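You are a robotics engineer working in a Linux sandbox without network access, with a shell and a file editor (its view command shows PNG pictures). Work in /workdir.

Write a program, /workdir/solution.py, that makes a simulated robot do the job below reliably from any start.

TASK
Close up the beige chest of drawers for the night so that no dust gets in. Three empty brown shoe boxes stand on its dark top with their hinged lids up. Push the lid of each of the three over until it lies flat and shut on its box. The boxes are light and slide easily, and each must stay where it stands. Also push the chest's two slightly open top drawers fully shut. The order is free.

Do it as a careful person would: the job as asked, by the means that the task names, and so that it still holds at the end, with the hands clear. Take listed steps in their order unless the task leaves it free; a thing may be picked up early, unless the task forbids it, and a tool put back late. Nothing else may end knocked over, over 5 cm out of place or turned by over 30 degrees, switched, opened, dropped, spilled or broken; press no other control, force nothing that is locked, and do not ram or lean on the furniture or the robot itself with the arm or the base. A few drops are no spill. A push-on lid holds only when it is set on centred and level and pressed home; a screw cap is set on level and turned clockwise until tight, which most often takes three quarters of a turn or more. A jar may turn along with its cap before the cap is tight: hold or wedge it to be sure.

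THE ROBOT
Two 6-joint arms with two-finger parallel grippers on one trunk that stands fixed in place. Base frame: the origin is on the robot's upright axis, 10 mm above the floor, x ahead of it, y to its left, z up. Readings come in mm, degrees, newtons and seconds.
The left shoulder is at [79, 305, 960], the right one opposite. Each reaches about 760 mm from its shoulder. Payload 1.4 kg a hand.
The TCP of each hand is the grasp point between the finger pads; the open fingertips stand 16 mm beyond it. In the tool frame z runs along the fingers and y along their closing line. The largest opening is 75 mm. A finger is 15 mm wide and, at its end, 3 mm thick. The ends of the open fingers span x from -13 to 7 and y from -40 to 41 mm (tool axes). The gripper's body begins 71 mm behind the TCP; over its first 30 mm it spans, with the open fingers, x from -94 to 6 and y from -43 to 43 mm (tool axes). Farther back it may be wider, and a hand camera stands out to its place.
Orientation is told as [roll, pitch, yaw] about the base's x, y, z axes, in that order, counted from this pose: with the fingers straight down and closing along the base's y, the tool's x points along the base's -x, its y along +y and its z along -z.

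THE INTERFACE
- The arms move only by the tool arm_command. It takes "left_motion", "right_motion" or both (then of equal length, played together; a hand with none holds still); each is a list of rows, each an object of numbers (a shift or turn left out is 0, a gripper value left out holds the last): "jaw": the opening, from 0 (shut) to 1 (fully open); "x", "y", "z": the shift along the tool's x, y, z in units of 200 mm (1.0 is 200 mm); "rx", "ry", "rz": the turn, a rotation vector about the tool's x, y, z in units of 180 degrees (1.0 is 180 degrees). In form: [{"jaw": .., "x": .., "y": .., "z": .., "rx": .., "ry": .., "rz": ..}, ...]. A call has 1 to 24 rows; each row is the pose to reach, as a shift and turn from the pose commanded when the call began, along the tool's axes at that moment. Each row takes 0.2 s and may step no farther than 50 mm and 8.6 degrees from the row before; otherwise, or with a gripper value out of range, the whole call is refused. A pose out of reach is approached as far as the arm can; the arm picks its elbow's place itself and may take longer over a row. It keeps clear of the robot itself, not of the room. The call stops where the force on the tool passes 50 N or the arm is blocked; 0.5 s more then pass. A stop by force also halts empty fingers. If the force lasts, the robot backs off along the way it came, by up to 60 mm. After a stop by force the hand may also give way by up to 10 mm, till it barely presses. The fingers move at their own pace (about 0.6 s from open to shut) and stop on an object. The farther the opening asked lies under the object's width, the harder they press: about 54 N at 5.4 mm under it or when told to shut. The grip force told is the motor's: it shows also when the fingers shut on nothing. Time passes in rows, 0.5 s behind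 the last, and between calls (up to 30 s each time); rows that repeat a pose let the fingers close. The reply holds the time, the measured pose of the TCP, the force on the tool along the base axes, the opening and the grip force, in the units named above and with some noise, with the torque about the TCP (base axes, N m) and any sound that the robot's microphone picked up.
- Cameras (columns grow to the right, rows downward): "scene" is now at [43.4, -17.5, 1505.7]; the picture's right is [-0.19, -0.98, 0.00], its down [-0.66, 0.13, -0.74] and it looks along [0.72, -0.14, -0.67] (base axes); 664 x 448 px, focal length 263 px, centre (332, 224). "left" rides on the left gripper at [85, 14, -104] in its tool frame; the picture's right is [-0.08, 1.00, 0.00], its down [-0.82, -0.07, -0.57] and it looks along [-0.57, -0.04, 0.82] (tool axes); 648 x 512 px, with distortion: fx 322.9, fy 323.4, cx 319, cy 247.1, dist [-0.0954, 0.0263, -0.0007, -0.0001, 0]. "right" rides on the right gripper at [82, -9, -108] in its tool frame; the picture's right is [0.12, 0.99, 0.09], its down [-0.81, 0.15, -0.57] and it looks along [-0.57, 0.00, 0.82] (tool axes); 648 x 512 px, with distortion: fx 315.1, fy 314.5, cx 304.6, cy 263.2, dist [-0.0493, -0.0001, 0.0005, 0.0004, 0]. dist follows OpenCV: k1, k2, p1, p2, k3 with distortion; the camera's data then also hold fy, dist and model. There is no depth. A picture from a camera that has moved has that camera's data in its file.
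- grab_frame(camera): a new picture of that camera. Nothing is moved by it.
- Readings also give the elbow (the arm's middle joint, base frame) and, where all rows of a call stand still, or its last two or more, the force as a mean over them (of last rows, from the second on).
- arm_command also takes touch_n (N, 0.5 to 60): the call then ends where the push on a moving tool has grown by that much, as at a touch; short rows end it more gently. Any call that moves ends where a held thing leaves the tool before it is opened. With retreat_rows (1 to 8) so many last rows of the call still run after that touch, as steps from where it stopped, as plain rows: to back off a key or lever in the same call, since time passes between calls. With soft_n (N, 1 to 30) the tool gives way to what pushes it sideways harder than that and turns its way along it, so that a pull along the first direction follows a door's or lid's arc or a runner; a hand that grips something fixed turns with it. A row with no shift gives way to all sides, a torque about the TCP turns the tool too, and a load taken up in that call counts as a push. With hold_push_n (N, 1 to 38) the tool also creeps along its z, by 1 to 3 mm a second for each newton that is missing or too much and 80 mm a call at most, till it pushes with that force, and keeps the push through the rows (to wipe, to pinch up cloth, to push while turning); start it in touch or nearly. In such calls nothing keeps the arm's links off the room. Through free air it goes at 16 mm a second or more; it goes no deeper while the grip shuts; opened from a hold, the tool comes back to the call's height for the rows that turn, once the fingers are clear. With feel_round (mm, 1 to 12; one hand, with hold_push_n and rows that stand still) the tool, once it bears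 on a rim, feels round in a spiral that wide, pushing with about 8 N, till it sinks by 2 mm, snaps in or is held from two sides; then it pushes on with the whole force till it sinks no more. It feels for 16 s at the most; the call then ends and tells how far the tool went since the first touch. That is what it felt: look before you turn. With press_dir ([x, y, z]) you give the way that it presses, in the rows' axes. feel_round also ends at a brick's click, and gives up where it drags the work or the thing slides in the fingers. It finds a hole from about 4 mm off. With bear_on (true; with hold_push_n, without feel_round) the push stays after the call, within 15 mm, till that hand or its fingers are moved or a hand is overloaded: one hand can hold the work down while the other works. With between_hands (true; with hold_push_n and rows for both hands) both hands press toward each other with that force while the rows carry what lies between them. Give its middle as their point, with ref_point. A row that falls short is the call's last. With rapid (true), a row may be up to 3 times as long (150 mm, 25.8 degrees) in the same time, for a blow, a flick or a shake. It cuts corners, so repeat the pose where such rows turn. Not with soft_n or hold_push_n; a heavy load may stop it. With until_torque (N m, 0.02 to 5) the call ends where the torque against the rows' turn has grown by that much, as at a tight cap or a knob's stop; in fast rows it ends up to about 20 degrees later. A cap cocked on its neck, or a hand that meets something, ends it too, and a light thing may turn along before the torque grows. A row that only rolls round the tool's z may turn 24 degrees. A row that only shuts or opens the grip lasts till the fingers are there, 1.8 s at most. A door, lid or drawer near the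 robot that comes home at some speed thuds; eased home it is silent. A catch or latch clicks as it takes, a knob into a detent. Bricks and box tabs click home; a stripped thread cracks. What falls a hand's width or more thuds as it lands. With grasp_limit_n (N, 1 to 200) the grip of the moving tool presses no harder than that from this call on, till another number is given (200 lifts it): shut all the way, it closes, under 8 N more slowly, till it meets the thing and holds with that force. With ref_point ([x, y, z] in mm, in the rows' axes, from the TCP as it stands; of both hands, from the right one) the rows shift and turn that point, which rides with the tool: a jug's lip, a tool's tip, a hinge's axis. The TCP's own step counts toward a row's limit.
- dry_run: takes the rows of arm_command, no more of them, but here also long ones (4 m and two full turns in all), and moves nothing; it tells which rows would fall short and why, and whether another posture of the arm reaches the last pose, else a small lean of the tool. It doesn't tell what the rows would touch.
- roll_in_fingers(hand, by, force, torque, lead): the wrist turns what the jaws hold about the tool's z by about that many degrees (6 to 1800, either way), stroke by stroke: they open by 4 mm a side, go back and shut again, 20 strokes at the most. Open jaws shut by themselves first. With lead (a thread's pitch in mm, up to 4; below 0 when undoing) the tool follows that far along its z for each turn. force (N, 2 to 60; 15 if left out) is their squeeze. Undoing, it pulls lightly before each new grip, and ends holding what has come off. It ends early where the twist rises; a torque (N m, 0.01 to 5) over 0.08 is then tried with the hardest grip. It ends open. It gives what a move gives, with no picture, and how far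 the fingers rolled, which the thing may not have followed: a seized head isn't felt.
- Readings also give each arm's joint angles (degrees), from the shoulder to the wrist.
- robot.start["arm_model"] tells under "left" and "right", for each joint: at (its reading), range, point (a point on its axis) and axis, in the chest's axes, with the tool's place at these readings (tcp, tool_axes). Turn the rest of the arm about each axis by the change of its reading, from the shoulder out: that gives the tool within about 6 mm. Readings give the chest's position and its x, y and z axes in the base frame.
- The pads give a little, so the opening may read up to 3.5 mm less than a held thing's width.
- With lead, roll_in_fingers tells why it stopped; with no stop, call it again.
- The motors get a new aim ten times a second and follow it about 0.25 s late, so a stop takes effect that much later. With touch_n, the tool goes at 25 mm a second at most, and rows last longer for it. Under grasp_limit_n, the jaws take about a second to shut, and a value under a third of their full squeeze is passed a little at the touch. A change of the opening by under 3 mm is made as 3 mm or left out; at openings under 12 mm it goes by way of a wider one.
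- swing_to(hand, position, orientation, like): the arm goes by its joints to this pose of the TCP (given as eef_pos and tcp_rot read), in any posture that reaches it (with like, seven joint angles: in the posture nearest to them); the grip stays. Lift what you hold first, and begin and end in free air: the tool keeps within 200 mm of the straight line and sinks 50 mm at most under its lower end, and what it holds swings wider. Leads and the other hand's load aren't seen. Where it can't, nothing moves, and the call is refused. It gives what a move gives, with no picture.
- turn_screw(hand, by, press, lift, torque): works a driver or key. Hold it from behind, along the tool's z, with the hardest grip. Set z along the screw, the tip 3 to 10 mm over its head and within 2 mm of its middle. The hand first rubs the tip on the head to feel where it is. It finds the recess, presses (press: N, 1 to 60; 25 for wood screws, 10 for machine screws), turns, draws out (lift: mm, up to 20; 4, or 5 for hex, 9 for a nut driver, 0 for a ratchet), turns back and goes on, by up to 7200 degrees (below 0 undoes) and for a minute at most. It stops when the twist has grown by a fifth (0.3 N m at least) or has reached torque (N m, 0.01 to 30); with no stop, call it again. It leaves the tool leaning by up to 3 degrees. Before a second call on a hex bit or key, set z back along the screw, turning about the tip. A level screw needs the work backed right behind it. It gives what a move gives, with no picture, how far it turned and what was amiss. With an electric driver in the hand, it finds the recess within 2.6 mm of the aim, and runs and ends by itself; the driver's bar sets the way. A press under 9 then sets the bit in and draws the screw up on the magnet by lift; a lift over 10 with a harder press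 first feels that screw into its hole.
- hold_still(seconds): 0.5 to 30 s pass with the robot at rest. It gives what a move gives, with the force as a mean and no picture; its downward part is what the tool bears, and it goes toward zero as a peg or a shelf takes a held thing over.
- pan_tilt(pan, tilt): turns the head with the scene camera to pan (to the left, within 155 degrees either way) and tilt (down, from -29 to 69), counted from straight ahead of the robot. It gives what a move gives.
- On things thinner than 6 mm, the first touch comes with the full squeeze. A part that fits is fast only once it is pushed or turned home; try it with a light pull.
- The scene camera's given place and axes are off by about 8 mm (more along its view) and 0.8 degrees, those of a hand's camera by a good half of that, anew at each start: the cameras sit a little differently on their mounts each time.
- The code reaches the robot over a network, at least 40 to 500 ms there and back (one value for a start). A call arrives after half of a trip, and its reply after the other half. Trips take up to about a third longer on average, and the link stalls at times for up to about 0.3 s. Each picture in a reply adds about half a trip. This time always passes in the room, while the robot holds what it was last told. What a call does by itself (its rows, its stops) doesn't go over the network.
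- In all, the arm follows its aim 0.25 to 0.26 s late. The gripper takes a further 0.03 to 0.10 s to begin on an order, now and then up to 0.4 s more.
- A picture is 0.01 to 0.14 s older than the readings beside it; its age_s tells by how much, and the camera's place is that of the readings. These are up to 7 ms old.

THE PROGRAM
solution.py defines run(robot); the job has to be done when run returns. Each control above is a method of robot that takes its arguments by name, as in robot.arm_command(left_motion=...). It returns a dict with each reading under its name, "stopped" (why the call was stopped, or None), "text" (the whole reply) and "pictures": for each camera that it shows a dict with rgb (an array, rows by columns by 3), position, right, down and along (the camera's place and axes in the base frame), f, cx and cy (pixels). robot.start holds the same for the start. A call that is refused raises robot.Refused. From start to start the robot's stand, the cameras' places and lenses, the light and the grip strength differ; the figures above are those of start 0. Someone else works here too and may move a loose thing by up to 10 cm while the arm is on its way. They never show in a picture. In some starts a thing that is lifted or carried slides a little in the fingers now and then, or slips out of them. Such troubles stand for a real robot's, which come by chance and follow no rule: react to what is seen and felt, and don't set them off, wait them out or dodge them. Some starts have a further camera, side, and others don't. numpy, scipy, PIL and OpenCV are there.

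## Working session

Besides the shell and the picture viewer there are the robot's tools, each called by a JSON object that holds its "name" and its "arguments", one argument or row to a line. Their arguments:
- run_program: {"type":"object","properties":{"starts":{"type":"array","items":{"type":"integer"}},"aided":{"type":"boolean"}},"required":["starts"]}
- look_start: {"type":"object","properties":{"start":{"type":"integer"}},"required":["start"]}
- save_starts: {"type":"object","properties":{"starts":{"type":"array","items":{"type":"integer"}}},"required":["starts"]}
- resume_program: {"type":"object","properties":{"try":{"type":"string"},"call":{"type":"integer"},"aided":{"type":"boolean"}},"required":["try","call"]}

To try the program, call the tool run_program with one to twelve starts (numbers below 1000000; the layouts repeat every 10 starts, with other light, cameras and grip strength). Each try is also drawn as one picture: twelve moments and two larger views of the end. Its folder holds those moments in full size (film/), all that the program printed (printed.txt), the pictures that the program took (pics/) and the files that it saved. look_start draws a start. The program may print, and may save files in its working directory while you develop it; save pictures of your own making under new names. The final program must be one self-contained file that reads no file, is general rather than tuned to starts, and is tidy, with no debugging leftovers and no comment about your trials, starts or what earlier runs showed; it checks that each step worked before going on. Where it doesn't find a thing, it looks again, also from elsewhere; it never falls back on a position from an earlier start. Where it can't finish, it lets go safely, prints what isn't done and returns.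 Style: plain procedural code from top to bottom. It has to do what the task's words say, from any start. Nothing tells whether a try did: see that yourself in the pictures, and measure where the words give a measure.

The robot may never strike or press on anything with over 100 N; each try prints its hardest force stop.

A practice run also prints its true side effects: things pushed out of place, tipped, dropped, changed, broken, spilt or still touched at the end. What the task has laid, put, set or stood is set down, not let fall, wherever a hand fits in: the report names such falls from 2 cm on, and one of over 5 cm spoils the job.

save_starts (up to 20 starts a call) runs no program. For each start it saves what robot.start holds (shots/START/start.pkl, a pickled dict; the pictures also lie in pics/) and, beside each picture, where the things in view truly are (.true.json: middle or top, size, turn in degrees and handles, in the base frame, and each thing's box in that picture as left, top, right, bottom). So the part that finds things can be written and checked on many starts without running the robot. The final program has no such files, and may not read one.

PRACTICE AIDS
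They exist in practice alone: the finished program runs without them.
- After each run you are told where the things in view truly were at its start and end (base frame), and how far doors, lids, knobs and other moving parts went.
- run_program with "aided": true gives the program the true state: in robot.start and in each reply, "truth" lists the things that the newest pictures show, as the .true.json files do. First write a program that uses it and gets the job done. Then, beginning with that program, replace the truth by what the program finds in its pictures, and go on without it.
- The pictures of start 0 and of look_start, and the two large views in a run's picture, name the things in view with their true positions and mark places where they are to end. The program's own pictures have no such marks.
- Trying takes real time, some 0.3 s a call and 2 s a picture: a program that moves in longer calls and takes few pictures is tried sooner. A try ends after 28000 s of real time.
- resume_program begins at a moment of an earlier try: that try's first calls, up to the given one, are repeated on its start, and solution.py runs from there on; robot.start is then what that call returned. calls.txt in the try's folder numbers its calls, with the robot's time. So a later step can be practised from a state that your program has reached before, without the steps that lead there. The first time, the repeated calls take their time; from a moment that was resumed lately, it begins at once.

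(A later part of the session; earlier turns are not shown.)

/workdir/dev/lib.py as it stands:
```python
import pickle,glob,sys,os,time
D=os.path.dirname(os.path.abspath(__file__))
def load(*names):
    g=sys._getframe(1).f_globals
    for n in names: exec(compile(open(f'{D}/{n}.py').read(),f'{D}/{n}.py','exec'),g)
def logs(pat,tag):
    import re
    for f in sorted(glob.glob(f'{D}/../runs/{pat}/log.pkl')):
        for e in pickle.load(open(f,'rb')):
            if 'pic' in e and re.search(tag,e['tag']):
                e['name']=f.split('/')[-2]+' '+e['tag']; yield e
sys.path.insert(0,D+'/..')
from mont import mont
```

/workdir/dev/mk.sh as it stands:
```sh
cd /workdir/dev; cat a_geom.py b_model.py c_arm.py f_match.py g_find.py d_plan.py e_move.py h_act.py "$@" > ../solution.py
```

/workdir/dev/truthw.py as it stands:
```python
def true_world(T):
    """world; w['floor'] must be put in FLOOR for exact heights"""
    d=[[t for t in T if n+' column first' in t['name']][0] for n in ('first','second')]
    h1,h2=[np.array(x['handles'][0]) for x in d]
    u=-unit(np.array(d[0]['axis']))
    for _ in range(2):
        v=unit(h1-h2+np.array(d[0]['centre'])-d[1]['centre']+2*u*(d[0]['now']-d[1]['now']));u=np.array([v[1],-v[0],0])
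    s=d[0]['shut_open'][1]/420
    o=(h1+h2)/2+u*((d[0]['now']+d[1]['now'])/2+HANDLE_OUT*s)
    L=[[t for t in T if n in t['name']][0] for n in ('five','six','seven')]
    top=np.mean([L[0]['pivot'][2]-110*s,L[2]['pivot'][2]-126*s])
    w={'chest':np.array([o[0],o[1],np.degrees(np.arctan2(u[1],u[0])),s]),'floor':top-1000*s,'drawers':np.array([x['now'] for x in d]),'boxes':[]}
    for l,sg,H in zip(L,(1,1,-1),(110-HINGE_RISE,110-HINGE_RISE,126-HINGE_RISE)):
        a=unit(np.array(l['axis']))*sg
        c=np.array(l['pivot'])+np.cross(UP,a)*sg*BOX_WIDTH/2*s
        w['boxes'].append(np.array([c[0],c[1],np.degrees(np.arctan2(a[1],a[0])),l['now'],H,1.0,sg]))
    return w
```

```bash
cd /workdir/dev; time python t_way.py 0 20; cat data.py
```

```text
shot0 Dl 5/242/1.1 4/219/0.8 | Dr 3/109/0.0 3/109/0.0 | Vl 2/126/0.0 2/126/0.0 | El 2/90/0.0 2/90/0.0 | Pl 3/108/0.0 3/101/0.0 | Vr 2/124/0.0 2/124/0.0 | Er 4/230/0.6 4/194/0.7 | Pr 4/134/0.5 4/140/0.5 | Vr 2/112/0.0 2/112/0.0 | Er 2/74/0.0 2/74/0.0 | Pr 3/97/0.2 4/117/0.2
shot1 Dl 3/129/0.0 3/135/0.0 | Dl 5/199/0.5 4/186/0.7 | Vl 2/63/0.0 2/63/0.0 | El 2/106/0.0 2/106/0.0 | Pl 3/66/0.0 3/64/0.0 | Vl 2/136/0.0 2/136/0.0 | El 2/94/0.0 2/94/0.0 | Pl 3/105/0.0 3/97/0.0 | Vl 2/145/0.0 2/145/0.0 | El 4/167/0.1 3/160/0.3 | Pr 4/158/0.3 5/186/0.3
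shot2 Dl 2/101/0.0 2/101/0.0 | Dr 5/177/1.0 4/210/0.7 | Vl 2/44/0.0 2/44/0.0 | El 2/103/0.0 2/103/0.0 | Pl 3/62/0.0 3/70/0.0 | Vl 3/149/0.0 3/149/0.1 | El 3/142/0.2 3/132/0.2 | Pl 3/97/0.0 3/95/0.0 | Vl 4/164/0.0 3/148/0.0 | El 5/169/0.2 4/178/0.2 | Pl 4/127/0.1 3/127/0.1
shot3 Dl 2/119/0.0 2/119/0.0 | Dl 6/251/1.1 5/202/0.8 | Vl 2/61/0.0 2/61/0.0 | El 2/103/0.0 2/103/0.0 | Pl 3/65/0.0 3/73/0.0 | Vl 2/152/0.0 2/152/0.0 | El 3/82/0.0 4/84/0.1 | Pl 3/93/0.0 3/92/0.0 | Vl 4/161/0.0 3/150/0.0 | El 4/160/0.2 4/180/0.2 | Pl 3/128/0.1 4/128/0.1
shot4 Dl 3/132/0.0 3/132/0.0 | Dl 5/184/1.2 4/193/0.6 | Vl 2/61/0.0 2/61/0.0 | El 2/107/0.0 2/107/0.0 | Pl 3/72/0.0 3/69/0.0 | Vl 2/135/0.0 2/135/0.0 | El 3/104/0.0 3/129/0.2 | Pl 3/104/0.0 3/98/0.0 | Vl 2/132/0.0 2/132/0.0 | El 4/161/0.1 3/171/0.2 | Pr 4/139/0.4 4/134/0.2
shot5 Dl 2/123/0.0 2/123/0.0 | Dl 4/195/0.5 5/163/0.6 | Vl 2/57/0.0 2/57/0.0 | El 2/112/0.0 2/112/0.0 | Pl 3/76/0.0 3/70/0.0 | Vl 2/135/0.0 2/135/0.0 | El 3/89/0.0 3/94/0.0 | Pl 3/99/0.0 3/91/0.0 | Vl 2/153/0.0 2/153/0.0 | El 4/170/0.1 4/175/0.3 | Pr 4/140/0.5 5/148/0.2
shot6 Dl 2/123/0.0 2/123/0.0 | Dr 6/230/1.1 4/240/0.8 | Vl 2/46/0.0 2/46/0.0 | El 2/114/0.0 2/114/0.0 | Pl 3/81/0.0 3/90/0.0 | Vl 2/135/0.0 2/135/0.0 | El 3/77/0.0 3/78/0.0 | Pl 3/95/0.0 3/87/0.0 | Vr 3/176/0.3 4/161/0.2 | Er 4/226/0.7 4/190/0.7 | Pl 3/120/0.0 3/120/0.0
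shot7 Dl 4/214/0.9 4/203/0.4 | Dr 3/140/0.0 3/140/0.0 | Vr 2/144/0.0 2/144/0.0 | Er 5/163/0.3 4/173/0.5 | Pr 4/150/0.5 3/151/0.5 | Vr 2/48/0.0 2/48/0.0 | Er 2/85/0.0 2/85/0.0 | Pr 3/86/0.1 3/94/0.2 | Vr 2/51/0.0 2/51/0.0 | Er 2/94/0.0 2/94/0.0 | Pr 3/56/0.0 3/64/0.0
shot8 Dr 4/244/1.0 4/230/0.8 | Dl 4/200/0.8 5/200/0.7 | Vl 2/114/0.0 2/114/0.0 | El 2/103/0.0 2/103/0.0 | Pl 3/91/0.0 3/91/0.0 | Vl 3/149/0.0 3/149/0.0 | El 4/181/0.4 3/134/0.2 | Pl 3/121/0.0 3/115/0.0 | Vr 2/127/0.0 2/127/0.0 | Er 2/98/0.0 2/98/0.0 | Pr 4/101/0.1 4/106/0.2
shot9 Dl 2/93/0.0 2/93/0.0 | Dr 4/176/0.6 4/206/0.7 | Vl 2/127/0.0 2/127/0.0 | El 2/89/0.0 2/89/0.0 | Pl 3/94/0.0 3/85/0.0 | Vr 2/142/0.0 2/142/0.0 | Er 4/176/0.6 6/208/0.7 | Pl 3/116/0.1 3/119/0.0 | Vr 2/137/0.0 2/137/0.0 | Er 3/108/0.0 3/95/0.1 | Pr 4/119/0.1 4/122/0.2
shot10 Dl 3/119/0.0 3/119/0.0 | Dl 5/169/1.0 4/195/0.7 | Vl 2/114/0.0 2/114/0.0 | El 2/105/0.0 2/105/0.0 | Pl 3/96/0.0 3/89/0.0 | Vl 2/163/0.0 2/163/0.0 | El 4/160/0.3 4/166/0.3 | Pr 4/135/0.2 5/163/0.3 | Vr 3/144/0.0 3/144/0.0 | Er 3/90/0.0 4/80/0.0 | Pr 4/111/0.2 4/134/0.2
shot11 Dl 3/129/0.0 3/135/0.0 | Dl 5/199/0.5 4/186/0.7 | Vl 2/63/0.0 2/63/0.0 | El 2/106/0.0 2/106/0.0 | Pl 3/66/0.0 3/64/0.0 | Vl 2/136/0.0 2/136/0.0 | El 2/94/0.0 2/94/0.0 | Pl 3/105/0.0 3/97/0.0 | Vl 2/145/0.0 2/145/0.0 | El 4/167/0.1 3/160/0.3 | Pr 4/158/0.3 5/186/0.4
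shot12 Dl 2/101/0.0 2/101/0.0 | Dr 5/177/1.0 4/210/0.7 | Vl 2/44/0.0 2/44/0.0 | El 2/103/0.0 2/103/0.0 | Pl 3/62/0.0 3/70/0.0 | Vl 3/149/0.0 3/149/0.1 | El 3/142/0.2 3/132/0.2 | Pl 3/97/0.0 3/95/0.0 | Vl 4/164/0.0 3/148/0.0 | El 5/169/0.2 4/178/0.2 | Pl 4/127/0.1 3/127/0.1
shot13 Dl 2/119/0.0 2/119/0.0 | Dl 6/251/1.2 5/202/0.8 | Vl 2/61/0.0 2/61/0.0 | El 2/103/0.0 2/103/0.0 | Pl 3/65/0.0 3/73/0.0 | Vl 2/152/0.0 2/152/0.0 | El 3/82/0.0 4/84/0.1 | Pl 3/93/0.0 3/92/0.0 | Vl 4/161/0.0 3/150/0.0 | El 4/160/0.2 4/180/0.2 | Pl 3/128/0.1 4/128/0.1
shot14 Dl 3/132/0.0 3/132/0.0 | Dl 5/184/1.2 4/193/0.6 | Vl 2/61/0.0 2/61/0.0 | El 2/107/0.0 2/107/0.0 | Pl 3/72/0.0 3/69/0.0 | Vl 2/135/0.0 2/135/0.0 | El 3/104/0.0 3/129/0.2 | Pl 3/104/0.0 3/98/0.0 | Vl 2/132/0.0 2/132/0.0 | El 4/161/0.1 3/171/0.2 | Pr 4/139/0.4 4/134/0.2
shot15 Dl 2/123/0.0 2/123/0.0 | Dl 4/195/0.5 5/163/0.6 | Vl 2/57/0.0 2/57/0.0 | El 2/112/0.0 2/112/0.0 | Pl 3/76/0.0 3/70/0.0 | Vl 2/135/0.0 2/135/0.0 | El 3/89/0.0 3/94/0.0 | Pl 3/99/0.0 3/91/0.0 | Vl 2/153/0.0 2/153/0.0 | El 4/170/0.1 4/175/0.3 | Pr 4/140/0.5 5/148/0.2
shot16 Dl 2/123/0.0 2/123/0.0 | Dr 6/230/1.2 4/240/0.9 | Vl 2/46/0.0 2/46/0.0 | El 2/114/0.0 2/114/0.0 | Pl 3/81/0.0 3/90/0.0 | Vl 2/135/0.0 2/135/0.0 | El 3/77/0.0 3/78/0.0 | Pl 3/95/0.0 3/87/0.0 | Vr 3/176/0.3 4/161/0.2 | Er 4/226/0.7 4/190/0.7 | Pl 3/120/0.0 3/120/0.0
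shot17 Dl 4/214/1.0 4/203/0.4 | Dr 3/140/0.0 3/140/0.0 | Vr 2/144/0.0 2/144/0.0 | Er 5/163/0.3 4/173/0.5 | Pr 4/150/0.4 3/151/0.4 | Vr 2/48/0.0 2/48/0.0 | Er 2/85/0.0 2/85/0.0 | Pr 3/86/0.1 3/94/0.2 | Vr 2/51/0.0 2/51/0.0 | Er 2/94/0.0 2/94/0.0 | Pr 3/56/0.0 3/64/0.0
shot18 Dr 4/244/1.0 4/230/0.8 | Dl 4/200/0.8 5/200/0.7 | Vl 2/114/0.0 2/114/0.0 | El 2/103/0.0 2/103/0.0 | Pl 3/91/0.0 3/91/0.0 | Vl 3/149/0.0 3/149/0.0 | El 4/181/0.4 3/134/0.2 | Pl 3/121/0.0 3/115/0.0 | Vr 2/127/0.0 2/127/0.0 | Er 2/98/0.0 2/98/0.0 | Pr 4/101/0.1 4/106/0.2
shot19 Dl 2/93/0.0 2/93/0.0 | Dr 4/176/0.6 4/206/0.7 | Vl 2/127/0.0 2/127/0.0 | El 2/89/0.0 2/89/0.0 | Pl 3/94/0.0 3/85/0.0 | Vr 2/142/0.0 2/142/0.0 | Er 4/176/0.6 6/208/0.7 | Pl 3/116/0.1 3/119/0.0 | Vr 2/137/0.0 2/137/0.0 | Er 3/108/0.0 3/95/0.1 | Pr 4/119/0.1 4/122/0.2
import json
def shots(rng=range(60)):
    for n in rng:
        T={}
        for f in glob.glob(f'{D}/../shots/{n}/pics/*.true.json'):
            for t in json.load(open(f))['things']: T[(t['name'],tuple(t['centre']))]=t
        d=pickle.load(open(f'{D}/../shots/{n}/start.pkl','rb'))
        yield {'name':f'shot{n}','pic':d['pictures']['scene'],'truth':list(T.values()),'reading':d,'cam':'scene'}
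def true_view(e,w):
    view=make_view(e['pic']);hand=e['cam']!='scene'
    model=lambda p:scene_model(shifted(view,p),w,not hand)
    _,L,K,S=model(np.zeros(6))
    if hand:
        L=np.concatenate([np.stack([L[:,0]+(L[:,1]-L[:,0])*a for a in (k/3,k/3+1/3)],1) for k in range(3)]);K=np.tile(K,3)
        ok=in_sight(view,L.mean(1),S)&((L-view['place'])@view['axes'][:,2]>20).all(1);L=L[ok];K=K[ok]
    lim=np.array([25,25,25,7,7,7]) if hand else np.array([20,20,20,2,2,2])
    p=search(lambda p,r:misfit(shifted(view,p),L,K,r),-lim,lim,20000 if hand else 4000,25 if hand else 8)[0]
    p=refine(model,p,[30]*3+[3]*3,8 if hand else 4);m=evidence(*model(p))[1]
    return view,p,m
real	1m43.541s
user	1m43.451s
sys	0m0.248s
```

```bash
cd /workdir; sh dev/mk.sh truthw.py z_log.py; python -c "import solution"
```

```text
(no output)
```

{"name": "run_program", "arguments": {
  "starts": [20,21,23,25,26,29],
  "aided": true
}}

```text
start 20: the program ran to its end; ended at 321 s after 139 calls; force stops 0; side effects: none; picture: runs/014_start20/film.png
truly, at the start (base frame, mm): size thirty-five praia box lid middle [575.0, 125.0, 1121.0], turned to 85.2 degrees (shut 0.0, open 165.0); size thirty-seven praia box lid middle [541.0, -208.0, 1137.0], turned to 93.0 degrees (shut 0.0, open 165.0); size thirty-six praia box lid middle [549.0, -139.0, 1122.0], turned to 90.1 degrees (shut 0.0, open 165.0); insole chest second column first drawer middle [534.0, -277.0, 754.0], slid to 55.2 (shut 0.0, open 387.0); insole chest first column first drawer middle [588.0, 169.0, 754.0], slid to 55.2 (shut 0.0, open 387.0); shoe box middle [596.0, 203.0, 961.0], turned 165.0 degrees; lid middle [549.0, -543.0, 1025.0], turned -8.0 degrees; soda crystals tub middle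 [549.0, -543.0, 968.0], turned -8.0 degrees; shoe box middle [530.0, -302.0, 968.0], turned -7.0 degrees; insole middle [501.0, -385.0, 704.0], turned 176.0 degrees; insole middle [581.0, 281.0, 704.0], turned 174.0 degrees; insole middle [568.0, 171.0, 704.0], turned 172.0 degrees; shoe box middle [560.0, -50.0, 961.0], turned 173.0 degrees
truly, at the end (base frame, mm): size thirty-five praia box lid middle [596.0, 218.0, 1009.0], turned to -0.0 degrees (shut 0.0, open 165.0); size thirty-seven praia box lid middle [534.0, -309.0, 1023.0], turned to -0.0 degrees (shut 0.0, open 165.0); size thirty-six praia box lid middle [564.0, -26.0, 1009.0], turned to -0.0 degrees (shut 0.0, open 165.0); insole chest second column first drawer middle [589.0, -284.0, 754.0], slid to -0.0 (shut 0.0, open 387.0); insole chest first column first drawer middle [642.0, 163.0, 754.0], slid to -0.0 (shut 0.0, open 387.0)
truly, parts that move: size thirty-five praia box lid turns from 0 (shut) to 165 (open) degrees: 85.2 at the start, -0 to 85.2 on the way, -0 at the end; size thirty-seven praia box lid turns from 0 (shut) to 165 (open) degrees: 93 at the start, -0 to 93 on the way, -0 at the end; size thirty-six praia box lid turns from 0 (shut) to 165 (open) degrees: 90.1 at the start, -0 to 90.1 on the way, -0 at the end; insole chest second column first drawer slides from 0 (shut) to 387 (open) mm: 55.2 at the start, -0 to 55.2 on the way, -0 at the end; insole chest first column first drawer slides from 0 (shut) to 387 (open) mm: 55.2 at the start, -0 to 55.2 on the way, -0 at the end; insole chest first column second drawer slides from 0 (shut) to 387 (open) mm: 0 at the start, 0 to 0 on the way, 0 at the end; insole chest second column second drawer slides from 0 (shut) to 387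 (open) mm: 0 at the start, 0 to 0 on the way, 0 at the end; small spray bottle trigger turns from 0 (shut) to 20 (open) degrees: -0 at the start, -0 to -0 on the way, -0 at the end
END [-0. -0.] [-0. -0. -0.] moved [ 6.5  7.7 13.2] yaw [-3.6 -1.7  1.2]

start 21: the program ran to its end; ended at 298 s after 137 calls; force stops 0; side effects: none; picture: runs/014_start21/film.png
truly, at the start (base frame, mm): size thirty-five praia box lid middle [610.0, 347.0, 1176.0], turned to 97.0 degrees (shut 0.0, open 165.0); size thirty-seven praia box lid middle [581.0, 21.0, 1192.0], turned to 87.6 degrees (shut 0.0, open 165.0); size thirty-six praia box lid middle [569.0, 92.0, 1177.0], turned to 96.0 degrees (shut 0.0, open 165.0); insole chest second column first drawer middle [557.0, -43.0, 796.0], slid to 57.3 (shut 0.0, open 401.0); insole chest first column first drawer middle [612.0, 419.0, 796.0], slid to 57.3 (shut 0.0, open 401.0); shoe box middle [591.0, 195.0, 1010.0], turned 168.0 degrees; shoe box middle [620.0, 453.0, 1010.0], turned 174.0 degrees; soda crystals tub middle [583.0, -324.0, 1018.0], turned 29.0 degrees; lid middle [583.0, -324.0, 1077.0], turned 29.0 degrees; insole middle [578.0, 308.0, 743.0], turned 172.0 degrees; insole chest third column first drawer middle [558.0, -513.0, 796.0], slid to 0.0 (shut 0.0, open 401.0); insole middle [592.0, 422.0, 743.0], turned 172.0 degrees; insole middle [550.0, 73.0, 743.0], turned 174.0 degrees; shoe box middle [564.0, -65.0, 1017.0], turned -11.0 degrees
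truly, at the end (base frame, mm): size thirty-five praia box lid middle [616.0, 458.0, 1060.0], turned to -0.0 degrees (shut 0.0, open 165.0); size thirty-seven praia box lid middle [563.0, -81.0, 1075.0], turned to -0.0 degrees (shut 0.0, open 165.0); size thirty-six praia box lid middle [597.0, 209.0, 1060.0], turned to -0.0 degrees (shut 0.0, open 165.0); insole chest second column first drawer middle [614.0, -50.0, 796.0], slid to -0.0 (shut 0.0, open 401.0); insole chest first column first drawer middle [669.0, 413.0, 796.0], slid to -0.0 (shut 0.0, open 401.0); shoe last middle [-346.0, 482.0, 1022.0], turned -97.0 degrees; shoe last middle [-346.0, 484.0, 1112.0], turned 83.0 degrees
truly, parts that move: size thirty-five praia box lid turns from 0 (shut) to 165 (open) degrees: 97 at the start, -0 to 97 on the way, -0 at the end; size thirty-seven praia box lid turns from 0 (shut) to 165 (open) degrees: 87.6 at the start, -0 to 87.6 on the way, -0 at the end; size thirty-six praia box lid turns from 0 (shut) to 165 (open) degrees: 96 at the start, -0 to 96 on the way, -0 at the end; insole chest second column first drawer slides from 0 (shut) to 401 (open) mm: 57.3 at the start, -0 to 57.3 on the way, -0 at the end; insole chest first column first drawer slides from 0 (shut) to 401 (open) mm: 57.3 at the start, -0 to 57.3 on the way, -0 at the end; insole chest third column first drawer slides from 0 (shut) to 401 (open) mm: 0 at the start, 0 to 0 on the way, 0 at the end; insole chest first column second drawer slides from 0 (shut) to 401 (open) mm: 0 at the start, 0 to 0 on the way, 0 at the end; insole chest second column second drawer slides from 0 (shut) to 401 (open) mm: 0 at the start, 0 to 0 on the way, 0 at the end
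END [-0. -0.] [-0. -0. -0.] moved [15.1  3.3  3.5] yaw [-1.8 -1.8  0.6]

start 23: the program ran to its end; ended at 342 s after 139 calls; force stops 0; side effects: none; picture: runs/014_start23/film.png
truly, at the start (base frame, mm): size thirty-five praia box lid middle [538.0, 368.0, 1185.0], turned to 108.0 degrees (shut 0.0, open 165.0); size thirty-seven praia box lid middle [541.0, 65.0, 1205.0], turned to 93.0 degrees (shut 0.0, open 165.0); size thirty-six praia box lid middle [534.0, 136.0, 1190.0], turned to 89.9 degrees (shut 0.0, open 165.0); insole chest second column first drawer middle [520.0, -5.0, 804.0], slid to 58.0 (shut 0.0, open 406.0); insole chest first column first drawer middle [548.0, 466.0, 804.0], slid to 58.0 (shut 0.0, open 406.0); shoe box middle [544.0, 498.0, 1021.0], turned 177.0 degrees; insole chest third column first drawer middle [550.0, -479.0, 804.0], slid to 0.0 (shut 0.0, open 406.0)
truly, at the end (base frame, mm): size thirty-five praia box lid middle [539.0, 504.0, 1071.0], turned to -0.0 degrees (shut 0.0, open 165.0); size thirty-seven praia box lid middle [524.0, -41.0, 1087.0], turned to -0.0 degrees (shut 0.0, open 165.0); size thirty-six praia box lid middle [564.0, 234.0, 1071.0], turned to -0.0 degrees (shut 0.0, open 165.0); insole chest second column first drawer middle [578.0, -9.0, 804.0], slid to -0.0 (shut 0.0, open 406.0); insole chest first column first drawer middle [606.0, 462.0, 804.0], slid to -0.0 (shut 0.0, open 406.0)
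truly, parts that move: size thirty-five praia box lid turns from 0 (shut) to 165 (open) degrees: 108 at the start, -0 to 108 on the way, -0 at the end; size thirty-seven praia box lid turns from 0 (shut) to 165 (open) degrees: 93 at the start, -0 to 93 on the way, -0 at the end; size thirty-six praia box lid turns from 0 (shut) to 165 (open) degrees: 89.9 at the start, -0 to 89.9 on the way, -0 at the end; insole chest second column first drawer slides from 0 (shut) to 406 (open) mm: 58 at the start, -0 to 58 on the way, -0 at the end; insole chest first column first drawer slides from 0 (shut) to 406 (open) mm: 58 at the start, -0 to 58 on the way, -0 at the end; insole chest third column first drawer slides from 0 (shut) to 406 (open) mm: 0 at the start, 0 to 0 on the way, 0 at the end; insole chest first column second drawer slides from 0 (shut) to 406 (open) mm: 0 at the start, 0 to 0 on the way, 0 at the end; insole chest second column second drawer slides from 0 (shut) to 406 (open) mm: 0 at the start, 0 to 0 on the way, 0 at the end
END [-0. -0.] [-0. -0. -0.] moved [13.3 30.8 10.2] yaw [ 1.1 -4.  -0.6]

start 25: the program ran to its end; ended at 324 s after 136 calls; force stops 0; side effects: none; picture: runs/014_start25/film.png
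truly, at the start (base frame, mm): size thirty-five praia box lid middle [577.0, 367.0, 1151.0], turned to 97.0 degrees (shut 0.0, open 165.0); size thirty-seven praia box lid middle [556.0, 67.0, 1165.0], turned to 100.4 degrees (shut 0.0, open 165.0); size thirty-six praia box lid middle [570.0, 135.0, 1151.0], turned to 85.6 degrees (shut 0.0, open 165.0); insole chest second column first drawer middle [557.0, -22.0, 778.0], slid to 56.1 (shut 0.0, open 392.0); insole chest first column first drawer middle [582.0, 433.0, 778.0], slid to 56.1 (shut 0.0, open 392.0); shoe box middle [582.0, 470.0, 988.0], turned 177.0 degrees; shoe box middle [576.0, 216.0, 988.0], turned 176.0 degrees; insole chest third column first drawer middle [587.0, -480.0, 778.0], slid to 0.0 (shut 0.0, open 392.0); lid middle [655.0, -334.0, 1053.0], turned 71.0 degrees; insole middle [562.0, 434.0, 727.0], turned 175.0 degrees; soda crystals tub middle [655.0, -334.0, 996.0], turned 71.0 degrees
truly, at the end (base frame, mm): size thirty-five praia box lid middle [587.0, 482.0, 1036.0], turned to -0.0 degrees (shut 0.0, open 165.0); size thirty-seven praia box lid middle [565.0, -56.0, 1051.0], turned to -0.0 degrees (shut 0.0, open 165.0); size thirty-six praia box lid middle [587.0, 229.0, 1036.0], turned to -0.0 degrees (shut 0.0, open 165.0); insole chest second column first drawer middle [613.0, -25.0, 778.0], slid to -0.0 (shut 0.0, open 392.0); insole chest first column first drawer middle [638.0, 430.0, 778.0], slid to -0.0 (shut 0.0, open 392.0); shoe last middle [-358.0, 435.0, 1000.0], turned -93.0 degrees
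truly, parts that move: size thirty-five praia box lid turns from 0 (shut) to 165 (open) degrees: 97 at the start, -0 to 97.2 on the way, -0 at the end; size thirty-seven praia box lid turns from 0 (shut) to 165 (open) degrees: 100.4 at the start, -0 to 100.4 on the way, -0 at the end; size thirty-six praia box lid turns from 0 (shut) to 165 (open) degrees: 85.6 at the start, -0 to 85.6 on the way, -0 at the end; insole chest second column first drawer slides from 0 (shut) to 392 (open) mm: 56.1 at the start, -0 to 56.1 on the way, -0 at the end; insole chest first column first drawer slides from 0 (shut) to 392 (open) mm: 56.1 at the start, -0 to 56.1 on the way, -0 at the end; insole chest third column first drawer slides from 0 (shut) to 392 (open) mm: 0 at the start, 0 to 0 on the way, 0 at the end; insole chest first column second drawer slides from 0 (shut) to 392 (open) mm: 0 at the start, 0 to 0 on the way, 0 at the end; insole chest second column second drawer slides from 0 (shut) to 392 (open) mm: 0 at the start, 0 to 0 on the way, 0 at the end
END [-0. -0.] [-0. -0. -0.] moved [7.  9.5 5.7] yaw [-3.5 -2.9  3.5]

start 26: the program ran to its end; ended at 285 s after 134 calls; force stops 0; side effects: none; picture: runs/014_start26/film.png
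truly, at the start (base frame, mm): size thirty-five praia box lid middle [548.0, 464.0, 1143.0], turned to 87.1 degrees (shut 0.0, open 165.0); size thirty-seven praia box lid middle [552.0, 93.0, 1156.0], turned to 79.9 degrees (shut 0.0, open 165.0); size thirty-six praia box lid middle [553.0, 193.0, 1143.0], turned to 85.5 degrees (shut 0.0, open 165.0); insole chest second column first drawer middle [559.0, 55.0, 775.0], slid to 55.4 (shut 0.0, open 388.0); insole chest first column first drawer middle [544.0, 506.0, 775.0], slid to 55.4 (shut 0.0, open 388.0); shoe box middle [542.0, 548.0, 982.0], turned -176.0 degrees; insole chest third column first drawer middle [629.0, -393.0, 775.0], slid to 0.0 (shut 0.0, open 388.0); insole middle [542.0, -56.0, 724.0], turned -175.0 degrees; shoe box middle [551.0, 274.0, 982.0], turned -178.0 degrees; shoe box middle [561.0, 23.0, 989.0], turned 8.0 degrees; insole middle [524.0, 505.0, 724.0], turned -179.0 degrees; insole middle [528.0, 394.0, 724.0], turned -179.0 degrees; insole middle [521.0, 616.0, 724.0], turned -177.0 degrees; insole middle [539.0, 55.0, 724.0], turned -177.0 degrees
truly, at the end (base frame, mm): size thirty-five praia box lid middle [542.0, 553.0, 1030.0], turned to -0.0 degrees (shut 0.0, open 165.0); size thirty-seven praia box lid middle [561.0, 8.0, 1045.0], turned to -0.0 degrees (shut 0.0, open 165.0); size thirty-six praia box lid middle [571.0, 290.0, 1030.0], turned to -0.0 degrees (shut 0.0, open 165.0); insole chest second column first drawer middle [614.0, 57.0, 775.0], slid to -0.0 (shut 0.0, open 388.0); insole chest first column first drawer middle [599.0, 507.0, 775.0], slid to -0.0 (shut 0.0, open 388.0)
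truly, parts that move: size thirty-five praia box lid turns from 0 (shut) to 165 (open) degrees: 87.1 at the start, -0 to 87.1 on the way, -0 at the end; size thirty-seven praia box lid turns from 0 (shut) to 165 (open) degrees: 79.9 at the start, -0 to 79.9 on the way, -0 at the end; size thirty-six praia box lid turns from 0 (shut) to 165 (open) degrees: 85.5 at the start, -0 to 85.5 on the way, -0 at the end; insole chest second column first drawer slides from 0 (shut) to 388 (open) mm: 55.4 at the start, -0 to 55.4 on the way, -0 at the end; insole chest first column first drawer slides from 0 (shut) to 388 (open) mm: 55.4 at the start, -0 to 55.4 on the way, -0 at the end; insole chest third column first drawer slides from 0 (shut) to 388 (open) mm: 0 at the start, 0 to 0 on the way, 0 at the end; insole chest first column second drawer slides from 0 (shut) to 388 (open) mm: 0 at the start, 0 to 0 on the way, 0 at the end; insole chest third column second drawer slides from 0 (shut) to 388 (open) mm: 0 at the start, 0 to 0 on the way, 0 at the end
END [-0. -0.] [-0. -0. -0.] moved [11.8 19.4  4.5] yaw [-2.9 -5.2  2.4]

start 29: the program ran to its end; ended at 328 s after 135 calls; force stops 0; side effects: none; picture: runs/014_start29/film.png
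truly, at the start (base frame, mm): size thirty-five praia box lid middle [574.0, 206.0, 1171.0], turned to 89.9 degrees (shut 0.0, open 165.0); size thirty-seven praia box lid middle [572.0, -143.0, 1186.0], turned to 93.0 degrees (shut 0.0, open 165.0); size thirty-six praia box lid middle [584.0, -89.0, 1169.0], turned to 101.8 degrees (shut 0.0, open 165.0); insole chest second column first drawer middle [579.0, -206.0, 789.0], slid to 57.4 (shut 0.0, open 402.0); insole chest first column first drawer middle [575.0, 260.0, 789.0], slid to 57.4 (shut 0.0, open 402.0); insole middle [559.0, -322.0, 736.0], turned -177.0 degrees; shoe box middle [578.0, -241.0, 1011.0], turned 4.0 degrees; insole middle [558.0, -207.0, 736.0], turned -179.0 degrees; shoe box middle [573.0, 299.0, 1003.0], turned -180.0 degrees; insole middle [557.0, -92.0, 736.0], turned -178.0 degrees; insole middle [553.0, 375.0, 736.0], turned -178.0 degrees
truly, at the end (base frame, mm): size thirty-five praia box lid middle [575.0, 317.0, 1053.0], turned to -0.0 degrees (shut 0.0, open 165.0); size thirty-seven praia box lid middle [581.0, -256.0, 1068.0], turned to -0.0 degrees (shut 0.0, open 165.0); size thirty-six praia box lid middle [585.0, 33.0, 1053.0], turned to -0.0 degrees (shut 0.0, open 165.0); insole chest second column first drawer middle [636.0, -206.0, 789.0], slid to -0.0 (shut 0.0, open 402.0); insole chest first column first drawer middle [632.0, 261.0, 789.0], slid to -0.0 (shut 0.0, open 402.0)
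truly, parts that move: size thirty-five praia box lid turns from 0 (shut) to 165 (open) degrees: 89.9 at the start, -0 to 89.9 on the way, -0 at the end; size thirty-seven praia box lid turns from 0 (shut) to 165 (open) degrees: 93 at the start, -0 to 93 on the way, -0 at the end; size thirty-six praia box lid turns from 0 (shut) to 165 (open) degrees: 101.8 at the start, -0 to 103.2 on the way, -0 at the end; insole chest second column first drawer slides from 0 (shut) to 402 (open) mm: 57.4 at the start, -0 to 57.4 on the way, -0 at the end; insole chest first column first drawer slides from 0 (shut) to 402 (open) mm: 57.4 at the start, -0 to 57.4 on the way, -0 at the end; insole chest first column second drawer slides from 0 (shut) to 402 (open) mm: 0 at the start, 0 to 0 on the way, 0 at the end; insole chest second column second drawer slides from 0 (shut) to 402 (open) mm: 0 at the start, 0 to 0 on the way, 0 at the end
END [-0. -0.] [-0. -0. -0.] moved [ 1.8 12.2  3.2] yaw [-2.9 -3.4  1.1]
```

```bash
cd /workdir; python dev/brief.py '014_*'
```

```text
## 014_start20
tip_lid 0 0 t 82 near [0. 0.] yaw 0.0 lid 85.2
 sight True [178. 96.5] err [-6.7 3.7 13.9 1.8 -1.4 -2.] 
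 sight True [102. 99.] err [-9.4 -6.3 15.9 1. -1.3 0.8] 
  m [0. 0.] yaw 0.0 lid 85.2 gap 7.1
  w aside 1.4 [-1.2 -6.3] yaw -1.8 lid 74.9
  w aside 0.5 [-7.9 12.5] yaw -6.2 lid 61.9
  w aside -0.5 [-10.3 15.3] yaw -5.4 lid 43.9
  w aside -1.2 [-8.6 8.6] yaw -4.2 lid 25.3
= tip_lid 0 left near [-8.6 8.6] yaw -4.2 lid 25.3
= press_lid 0 left near [-11.6 6.6] yaw -3.6 lid -0.0
tip_lid 1 0 t 157 near [0. 0.] yaw 0.0 lid 90.1
 sight True [171. 96.1] err [-6.3 -1.8 8.2 1.2 0.7 -1.6] 
 sight True [90. 100.] err [-8.1 -1.9 15.7 1.3 -0.5 -1.] 
  m [0.4 -5.7] yaw 1.1 lid 90.1 gap 7.8
  w aside 5.9 [0.2 -10.] yaw 0.0 lid 76.2
  w aside -3.4 [-6.4 9.7] yaw -2.3 lid 59.8
  w aside -5.0 [-7.5 11.9] yaw -2.8 lid 40.3
  w aside -1.5 [-8.8 12.5] yaw -2.3 lid 26.2
= tip_lid 1 left near [-8.8 12.5] yaw -2.3 lid 26.2
= press_lid 1 right near [-2.9 11.8] yaw -1.7 lid -0.0
tip_lid 2 0 t 249 near [0. 0.] yaw 0.0 lid 93.0
 sight True [175. 94.5] err [3.5 -5.9 0.2 -3.9 1.5 -1.2] 
 sight True [183. 96.4] err [3.1 -2.7 0.1 -2.7 2.2 -1.7] 
  w None [26. 77.4] [0. 0.] yaw 0.0 lid 93.0
  m [-0.1 -1.] yaw 0.0 lid 92.9 gap 6.5
  w aside 0.0 [-0.4 1.7] yaw 2.3 lid 77.8
  w aside -0.4 [-1.4 3.9] yaw 4.0 lid 57.8
  w aside -1.2 [-1.5 1.2] yaw 2.9 lid 39.5
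  w aside 1.8 [2.6 -0.4] yaw 1.2 lid 24.3
= tip_lid 2 right near [2.4 -2.4] yaw 1.2 lid 24.3
= press_lid 2 right near [2.6 -9.5] yaw 1.2 lid -0.0
## 014_start21
tip_lid 0 0 t 78 near [0. 0.] yaw 0.0 lid 97.0
 sight True [188. 94.1] err [-0.4 -4.5 -5.1 -4.1 -1.3 3.1] 
 sight True [84. 97.5] err [-4.7 -0.7 -1.5 -3.5 -1.2 1.4] 
  m [-0.1 -17.5] yaw -0.6 lid 89.9 gap 7.5
  w aside 3.8 [-3.9 -4.6] yaw -2.3 lid 76.9
  w aside 1.3 [-8.4 4.8] yaw -3.5 lid 59.7
  w aside 2.0 [-10.3 1.2] yaw -2.9 lid 40.5
  w aside 1.7 [-9.5 -10.6] yaw -1.8 lid 23.0
= tip_lid 0 left near [-9.5 -10.6] yaw -1.8 lid 23.0
= press_lid 0 left near [-8.6 -9.5] yaw -1.8 lid -0.0
tip_lid 1 0 t 150 near [0. 0.] yaw 0.0 lid 96.0
 sight True [182. 96.1] err [-0. -2.4 -9.2 -3.7 -1.4 1.9] 
 sight True [64. 92.1] err [-3.5 -1.3 -2.9 -5.2 -0.6 0.9] 
  m [0.2 -2.4] yaw 0.6 lid 96.0 gap 6.0
  w aside -0.8 [2.8 4.7] yaw -1.2 lid 79.1
  w aside -1.8 [2.8 6.1] yaw -1.8 lid 58.6
  w aside -2.9 [-0.9 5.7] yaw -2.4 lid 39.9
  w aside -0.5 [-0.7 3.3] yaw -1.8 lid 24.6
= tip_lid 1 left near [-0.5 2.3] yaw -1.8 lid 24.6
= press_lid 1 left near [-0.5 2.3] yaw -1.8 lid -0.0
tip_lid 2 0 t 219 near [0. 0.] yaw 0.0 lid 87.6
 sight True [187. 95.3] err [-3. -7.3 -3.1 -6. -0.9 3.] 
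 sight True [117. 98.4] err [-12.3 -3.1 -9.8 -7.4 -0.4 0.3] 
  m [0.8 -2.6] yaw -0.6 lid 87.6 gap 6.2
  w aside 1.8 [-0.2 1.8] yaw 1.1 lid 80.2
  w aside 1.8 [0.4 -0.3] yaw 1.1 lid 59.3
  w aside 0.7 [1.4 -1.9] yaw 0.6 lid 39.5
  w aside 3.0 [2.6 -1.1] yaw 0.6 lid 25.5
= tip_lid 2 left near [1.6 -0.9] yaw 0.6 lid 25.1
= press_lid 2 right near [1.6 -0.9] yaw 0.6 lid -0.0
## 014_start23
tip_lid 0 0 t 90 near [0. 0.] yaw 0.0 lid 108.0
 sight True [204. 97.9] err [-6.9 4.6 0. 0.9 -0.5 0.3] 
 sight True [107. 96.9] err [-5.3 2.8 -0.9 1.2 -0.4 0.] 
  m [1. -17.5] yaw -0.6 lid 102.0 gap 7.6
  w aside 5.2 [-0.4 -0.8] yaw -2.8 lid 101.5
  w aside -0.4 [-2.7 2.6] yaw -2.3 lid 78.6
  w aside -5.7 [-3.4 -15.1] yaw 1.1 lid 50.2
  w aside 6.8 [-3.4 -15.1] yaw 1.1 lid 38.9
  w aside 4.2 [-3.4 -15.1] yaw 1.1 lid 23.9
= tip_lid 0 left near [-3.4 -15.1] yaw 1.1 lid 23.8
= press_lid 0 left near [-3.4 -15.1] yaw 1.1 lid -0.0
tip_lid 1 0 t 168 near [0. 0.] yaw 0.0 lid 89.9
 sight True [181. 97.7] err [-9.8 -0.2 -4.3 1.4 -0.3 -0.6] 
 sight True [204. 97.1] err [-12.1 -0.9 -4.7 1.5 -0.5 -0.2] 
  m [7. -1.4] yaw 0.6 lid 89.8 gap 22.1
  m [11. -17.6] yaw -0.6 lid 84.1 gap 7.6
  w aside 7.3 [11. -13.1] yaw -1.1 lid 75.3
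  w aside -0.6 [9.1 -6.2] yaw -2.3 lid 54.7
  w aside 0.1 [9.2 -4.8] yaw -2.9 lid 38.1
  w aside 4.9 [9.2 -3.8] yaw -2.9 lid 25.6
= tip_lid 1 left near [16.4 -2.9] yaw -4.0 lid 25.0
= press_lid 1 left near [21.4 -2.9] yaw -4.0 lid -0.0
tip_lid 2 0 t 251 near [0. 0.] yaw 0.0 lid 93.0
 sight True [177. 91.5] err [-8.6 1.8 -2.2 0.2 -0.8 -0.6] 
 sight True [122. 98.7] err [-11.2 1.5 1.8 -0.7 -0.4 -0.1] 
  m [0.1 1.] yaw 0.0 lid 92.2 gap 7.9
  w aside -2.6 [-0.4 7.] yaw 1.1 lid 79.4
  w aside -5.3 [0.5 -11.6] yaw -0.6 lid 50.9
  w aside 1.8 [0.5 -11.6] yaw -0.6 lid 37.1
  w aside 4.1 [0.5 -11.6] yaw -0.6 lid 24.0
= tip_lid 2 left near [0.5 -11.6] yaw -0.6 lid 23.9
= press_lid 2 left near [0.5 -11.6] yaw -0.6 lid -0.0
## 014_start25
tip_lid 0 0 t 90 near [0. 0.] yaw 0.0 lid 97.0
 sight True [125. 94.] err [-22.4 15.2 12.3 1.3 -2.9 0.7] 
 sight True [78. 99.2] err [-21.4 14.2 20.7 0.8 -2.8 0.1] 
  m [1.2 -5.7] yaw 1.1 lid 97.2 gap 8.0
  w aside 3.0 [-1.2 -10.3] yaw -1.1 lid 74.0
  w aside -10.8 [-2.3 -3.5] yaw -2.3 lid 52.5
  w aside -1.8 [-3.4 -0.1] yaw -2.9 lid 39.5
  w aside 0.9 [-3.3 1.3] yaw -3.5 lid 25.5
= tip_lid 0 left near [-3.3 1.3] yaw -3.5 lid 25.5
= press_lid 0 left near [-2.4 2.3] yaw -3.5 lid -0.0
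tip_lid 1 0 t 161 near [0. 0.] yaw 0.0 lid 85.6
 sight True [242. 96.4] err [-18.3 13.7 12.5 -3.4 -2.2 0.4] 
 sight True [117. 93.3] err [-21.6 13.9 17.4 -3.7 -2.6 0.4] 
  w None [33. 78.9] [0. 0.] yaw 0.0 lid 85.6
  m [0.1 -3.4] yaw 0.6 lid 85.6 gap 7.8
  w aside 3.9 [0.9 -13.] yaw 0.0 lid 73.7
  w aside -3.8 [-1.4 -4.] yaw -1.7 lid 53.7
  w aside -3.0 [-3.5 0.4] yaw -2.3 lid 38.3
  w aside 1.0 [-3.5 0.4] yaw -2.3 lid 25.2
= tip_lid 1 left near [-3.5 0.4] yaw -2.3 lid 25.2
= press_lid 1 left near [3.5 2.3] yaw -2.9 lid -0.0
tip_lid 2 0 t 237 near [0. 0.] yaw 0.0 lid 100.4
 sight True [215. 94.5] err [-21.4 12.5 7.9 -4.2 -1.8 0.3] 
 sight True [134. 100.] err [-24.6 16.7 17.2 -4.9 -1.5 -0.1] 
  m [0.9 3.4] yaw 0.6 lid 100.1 gap 7.4
  w aside -3.6 [0.4 -2.4] yaw 2.3 lid 75.1
  w aside -1.9 [-1.5 3.3] yaw 3.4 lid 57.9
  w aside -3.4 [-1.6 4.4] yaw 3.5 lid 38.7
  w aside -1.0 [-1.6 4.4] yaw 3.5 lid 24.6
= tip_lid 2 left near [-1.6 4.4] yaw 3.5 lid 24.6
= press_lid 2 right near [-1.6 4.4] yaw 3.5 lid -0.0
## 014_start26
tip_lid 0 0 t 73 near [0. 0.] yaw 0.0 lid 87.1
 sight True [168. 95.3] err [-9.7 6.5 -3.4 2.7 -1. -2.1] 
 sight True [96. 99.5] err [-8.5 4.1 1.6 4. 0.3 -2.] 
  m [0.1 1.] yaw 0.0 lid 87.1 gap 7.8
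  w aside 1.0 [-1.6 -3.4] yaw -2.3 lid 76.2
  w aside 1.5 [-8.4 13.1] yaw -5.1 lid 62.9
  w aside -2.9 [-8.2 2.6] yaw -2.9 lid 38.8
  w aside 2.0 [-9. -7.4] yaw -2.9 lid 23.9
= tip_lid 0 left near [-9. -7.4] yaw -2.9 lid 23.9
= press_lid 0 left near [-4.8 -4.7] yaw -2.9 lid -0.0
tip_lid 1 0 t 132 near [0. 0.] yaw 0.0 lid 85.5
 sight True [145. 91.5] err [-0.5 -5. 1.2 3.9 0.8 -2.5] 
 sight True [191. 95.6] err [-5.5 -2.7 1.1 4. 0.2 -2.9] 
  m [7. -0.6] yaw 0.6 lid 85.5 gap 21.8
  m [12.9 -5.8] yaw 0.6 lid 82.2 gap 3.6
  w aside 0.1 [10.8 -6.6] yaw -1.1 lid 73.8
  w aside -2.0 [5.4 11.5] yaw -4.0 lid 60.7
  w aside -3.3 [2.6 12.4] yaw -5.2 lid 41.6
  w aside -2.7 [5.3 9.5] yaw -4.0 lid 25.5
= tip_lid 1 left near [9.5 11.2] yaw -5.2 lid 25.4
= press_lid 1 left near [11.5 11.1] yaw -5.2 lid -0.0
tip_lid 2 0 t 202 near [0. 0.] yaw 0.0 lid 79.9
 sight True [202. 96.] err [26.1 -3.2 -15.2 -9.6 1. 2.5] 
 sight True [95. 99.1] err [19. 2. -17.4 -9.3 0. -0.] 
  m [0. 0.] yaw 0.0 lid 79.9 gap 7.8
  w aside -1.3 [-1.4 -11.3] yaw 0.0 lid 52.7
  w aside 5.8 [-5.3 -0.7] yaw 1.7 lid 42.0
  w aside -2.2 [-7.7 3.6] yaw 2.4 lid 24.6
= tip_lid 2 right near [-7.7 3.6] yaw 2.4 lid 24.5
= press_lid 2 left near [-7.7 3.6] yaw 2.4 lid -0.0
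## 014_start29
tip_lid 0 0 t 81 near [0. 0.] yaw 0.0 lid 89.9
 sight True [206. 95.8] err [-12.4 -8.6 10.8 -1.7 -2.5 0.3] 
 sight True [169. 97.1] err [-16.5 -4.8 13.5 -2.1 -2.7 0.3] 
  m [0. 0.] yaw 0.0 lid 89.9 gap 7.8
  w aside 0.2 [-0. -4.1] yaw -1.1 lid 75.4
  w aside -0.8 [-0.9 3.8] yaw -2.3 lid 58.2
  w aside 0.2 [-2.8 7.2] yaw -2.9 lid 41.7
  w aside -0.0 [-2.8 7.2] yaw -2.9 lid 25.9
= tip_lid 0 left near [-2.8 7.2] yaw -2.9 lid 25.9
= press_lid 0 left near [-2.8 7.2] yaw -2.9 lid -0.0
tip_lid 1 0 t 161 near [0. 0.] yaw 0.0 lid 101.8
 sight True [220. 93.6] err [12.9 -7. -5.3 -1.1 2.7 0.4] 
 sight True [91. 98.7] err [15. -6.7 4. -0.6 1.9 1.7] 
  m [0. 0.] yaw 0.0 lid 103.2 gap 7.8
  w aside 4.4 [-2.1 -7.8] yaw -2.9 lid 75.8
  w aside -5.0 [-3. -4.3] yaw -3.4 lid 53.2
  w aside -1.8 [-4. -3.3] yaw -3.4 lid 37.2
  w aside -4.0 [-4. -3.3] yaw -3.4 lid 21.4
= tip_lid 1 right near [-4. -3.3] yaw -3.4 lid 21.4
= press_lid 1 left near [-4. -3.3] yaw -3.4 lid -0.0
tip_lid 2 0 t 248 near [0. 0.] yaw 0.0 lid 93.0
 sight True [182. 95.2] err [10. -8.6 -5.1 -1.6 3. 0.1] 
 sight True [92. 100.] err [9.2 -8.6 -9.7 -1.3 2. 1.4] 
  w None [39. 75.9] [0. 0.] yaw 0.0 lid 93.0
  m [0. 0.] yaw 0.0 lid 93.0 gap 7.8
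  w aside 1.8 [-0.4 -10.5] yaw -0.6 lid 73.9
  w aside 0.9 [-2.7 -1.3] yaw 1.1 lid 57.3
  w aside -1.2 [-2.8 -0.3] yaw 1.1 lid 38.4
  w aside 3.9 [-2.8 -0.3] yaw 1.1 lid 26.0
= tip_lid 2 right near [-2.8 -0.3] yaw 1.1 lid 26.0
= press_lid 2 right near [-1.8 -0.3] yaw 1.1 lid -0.0
```

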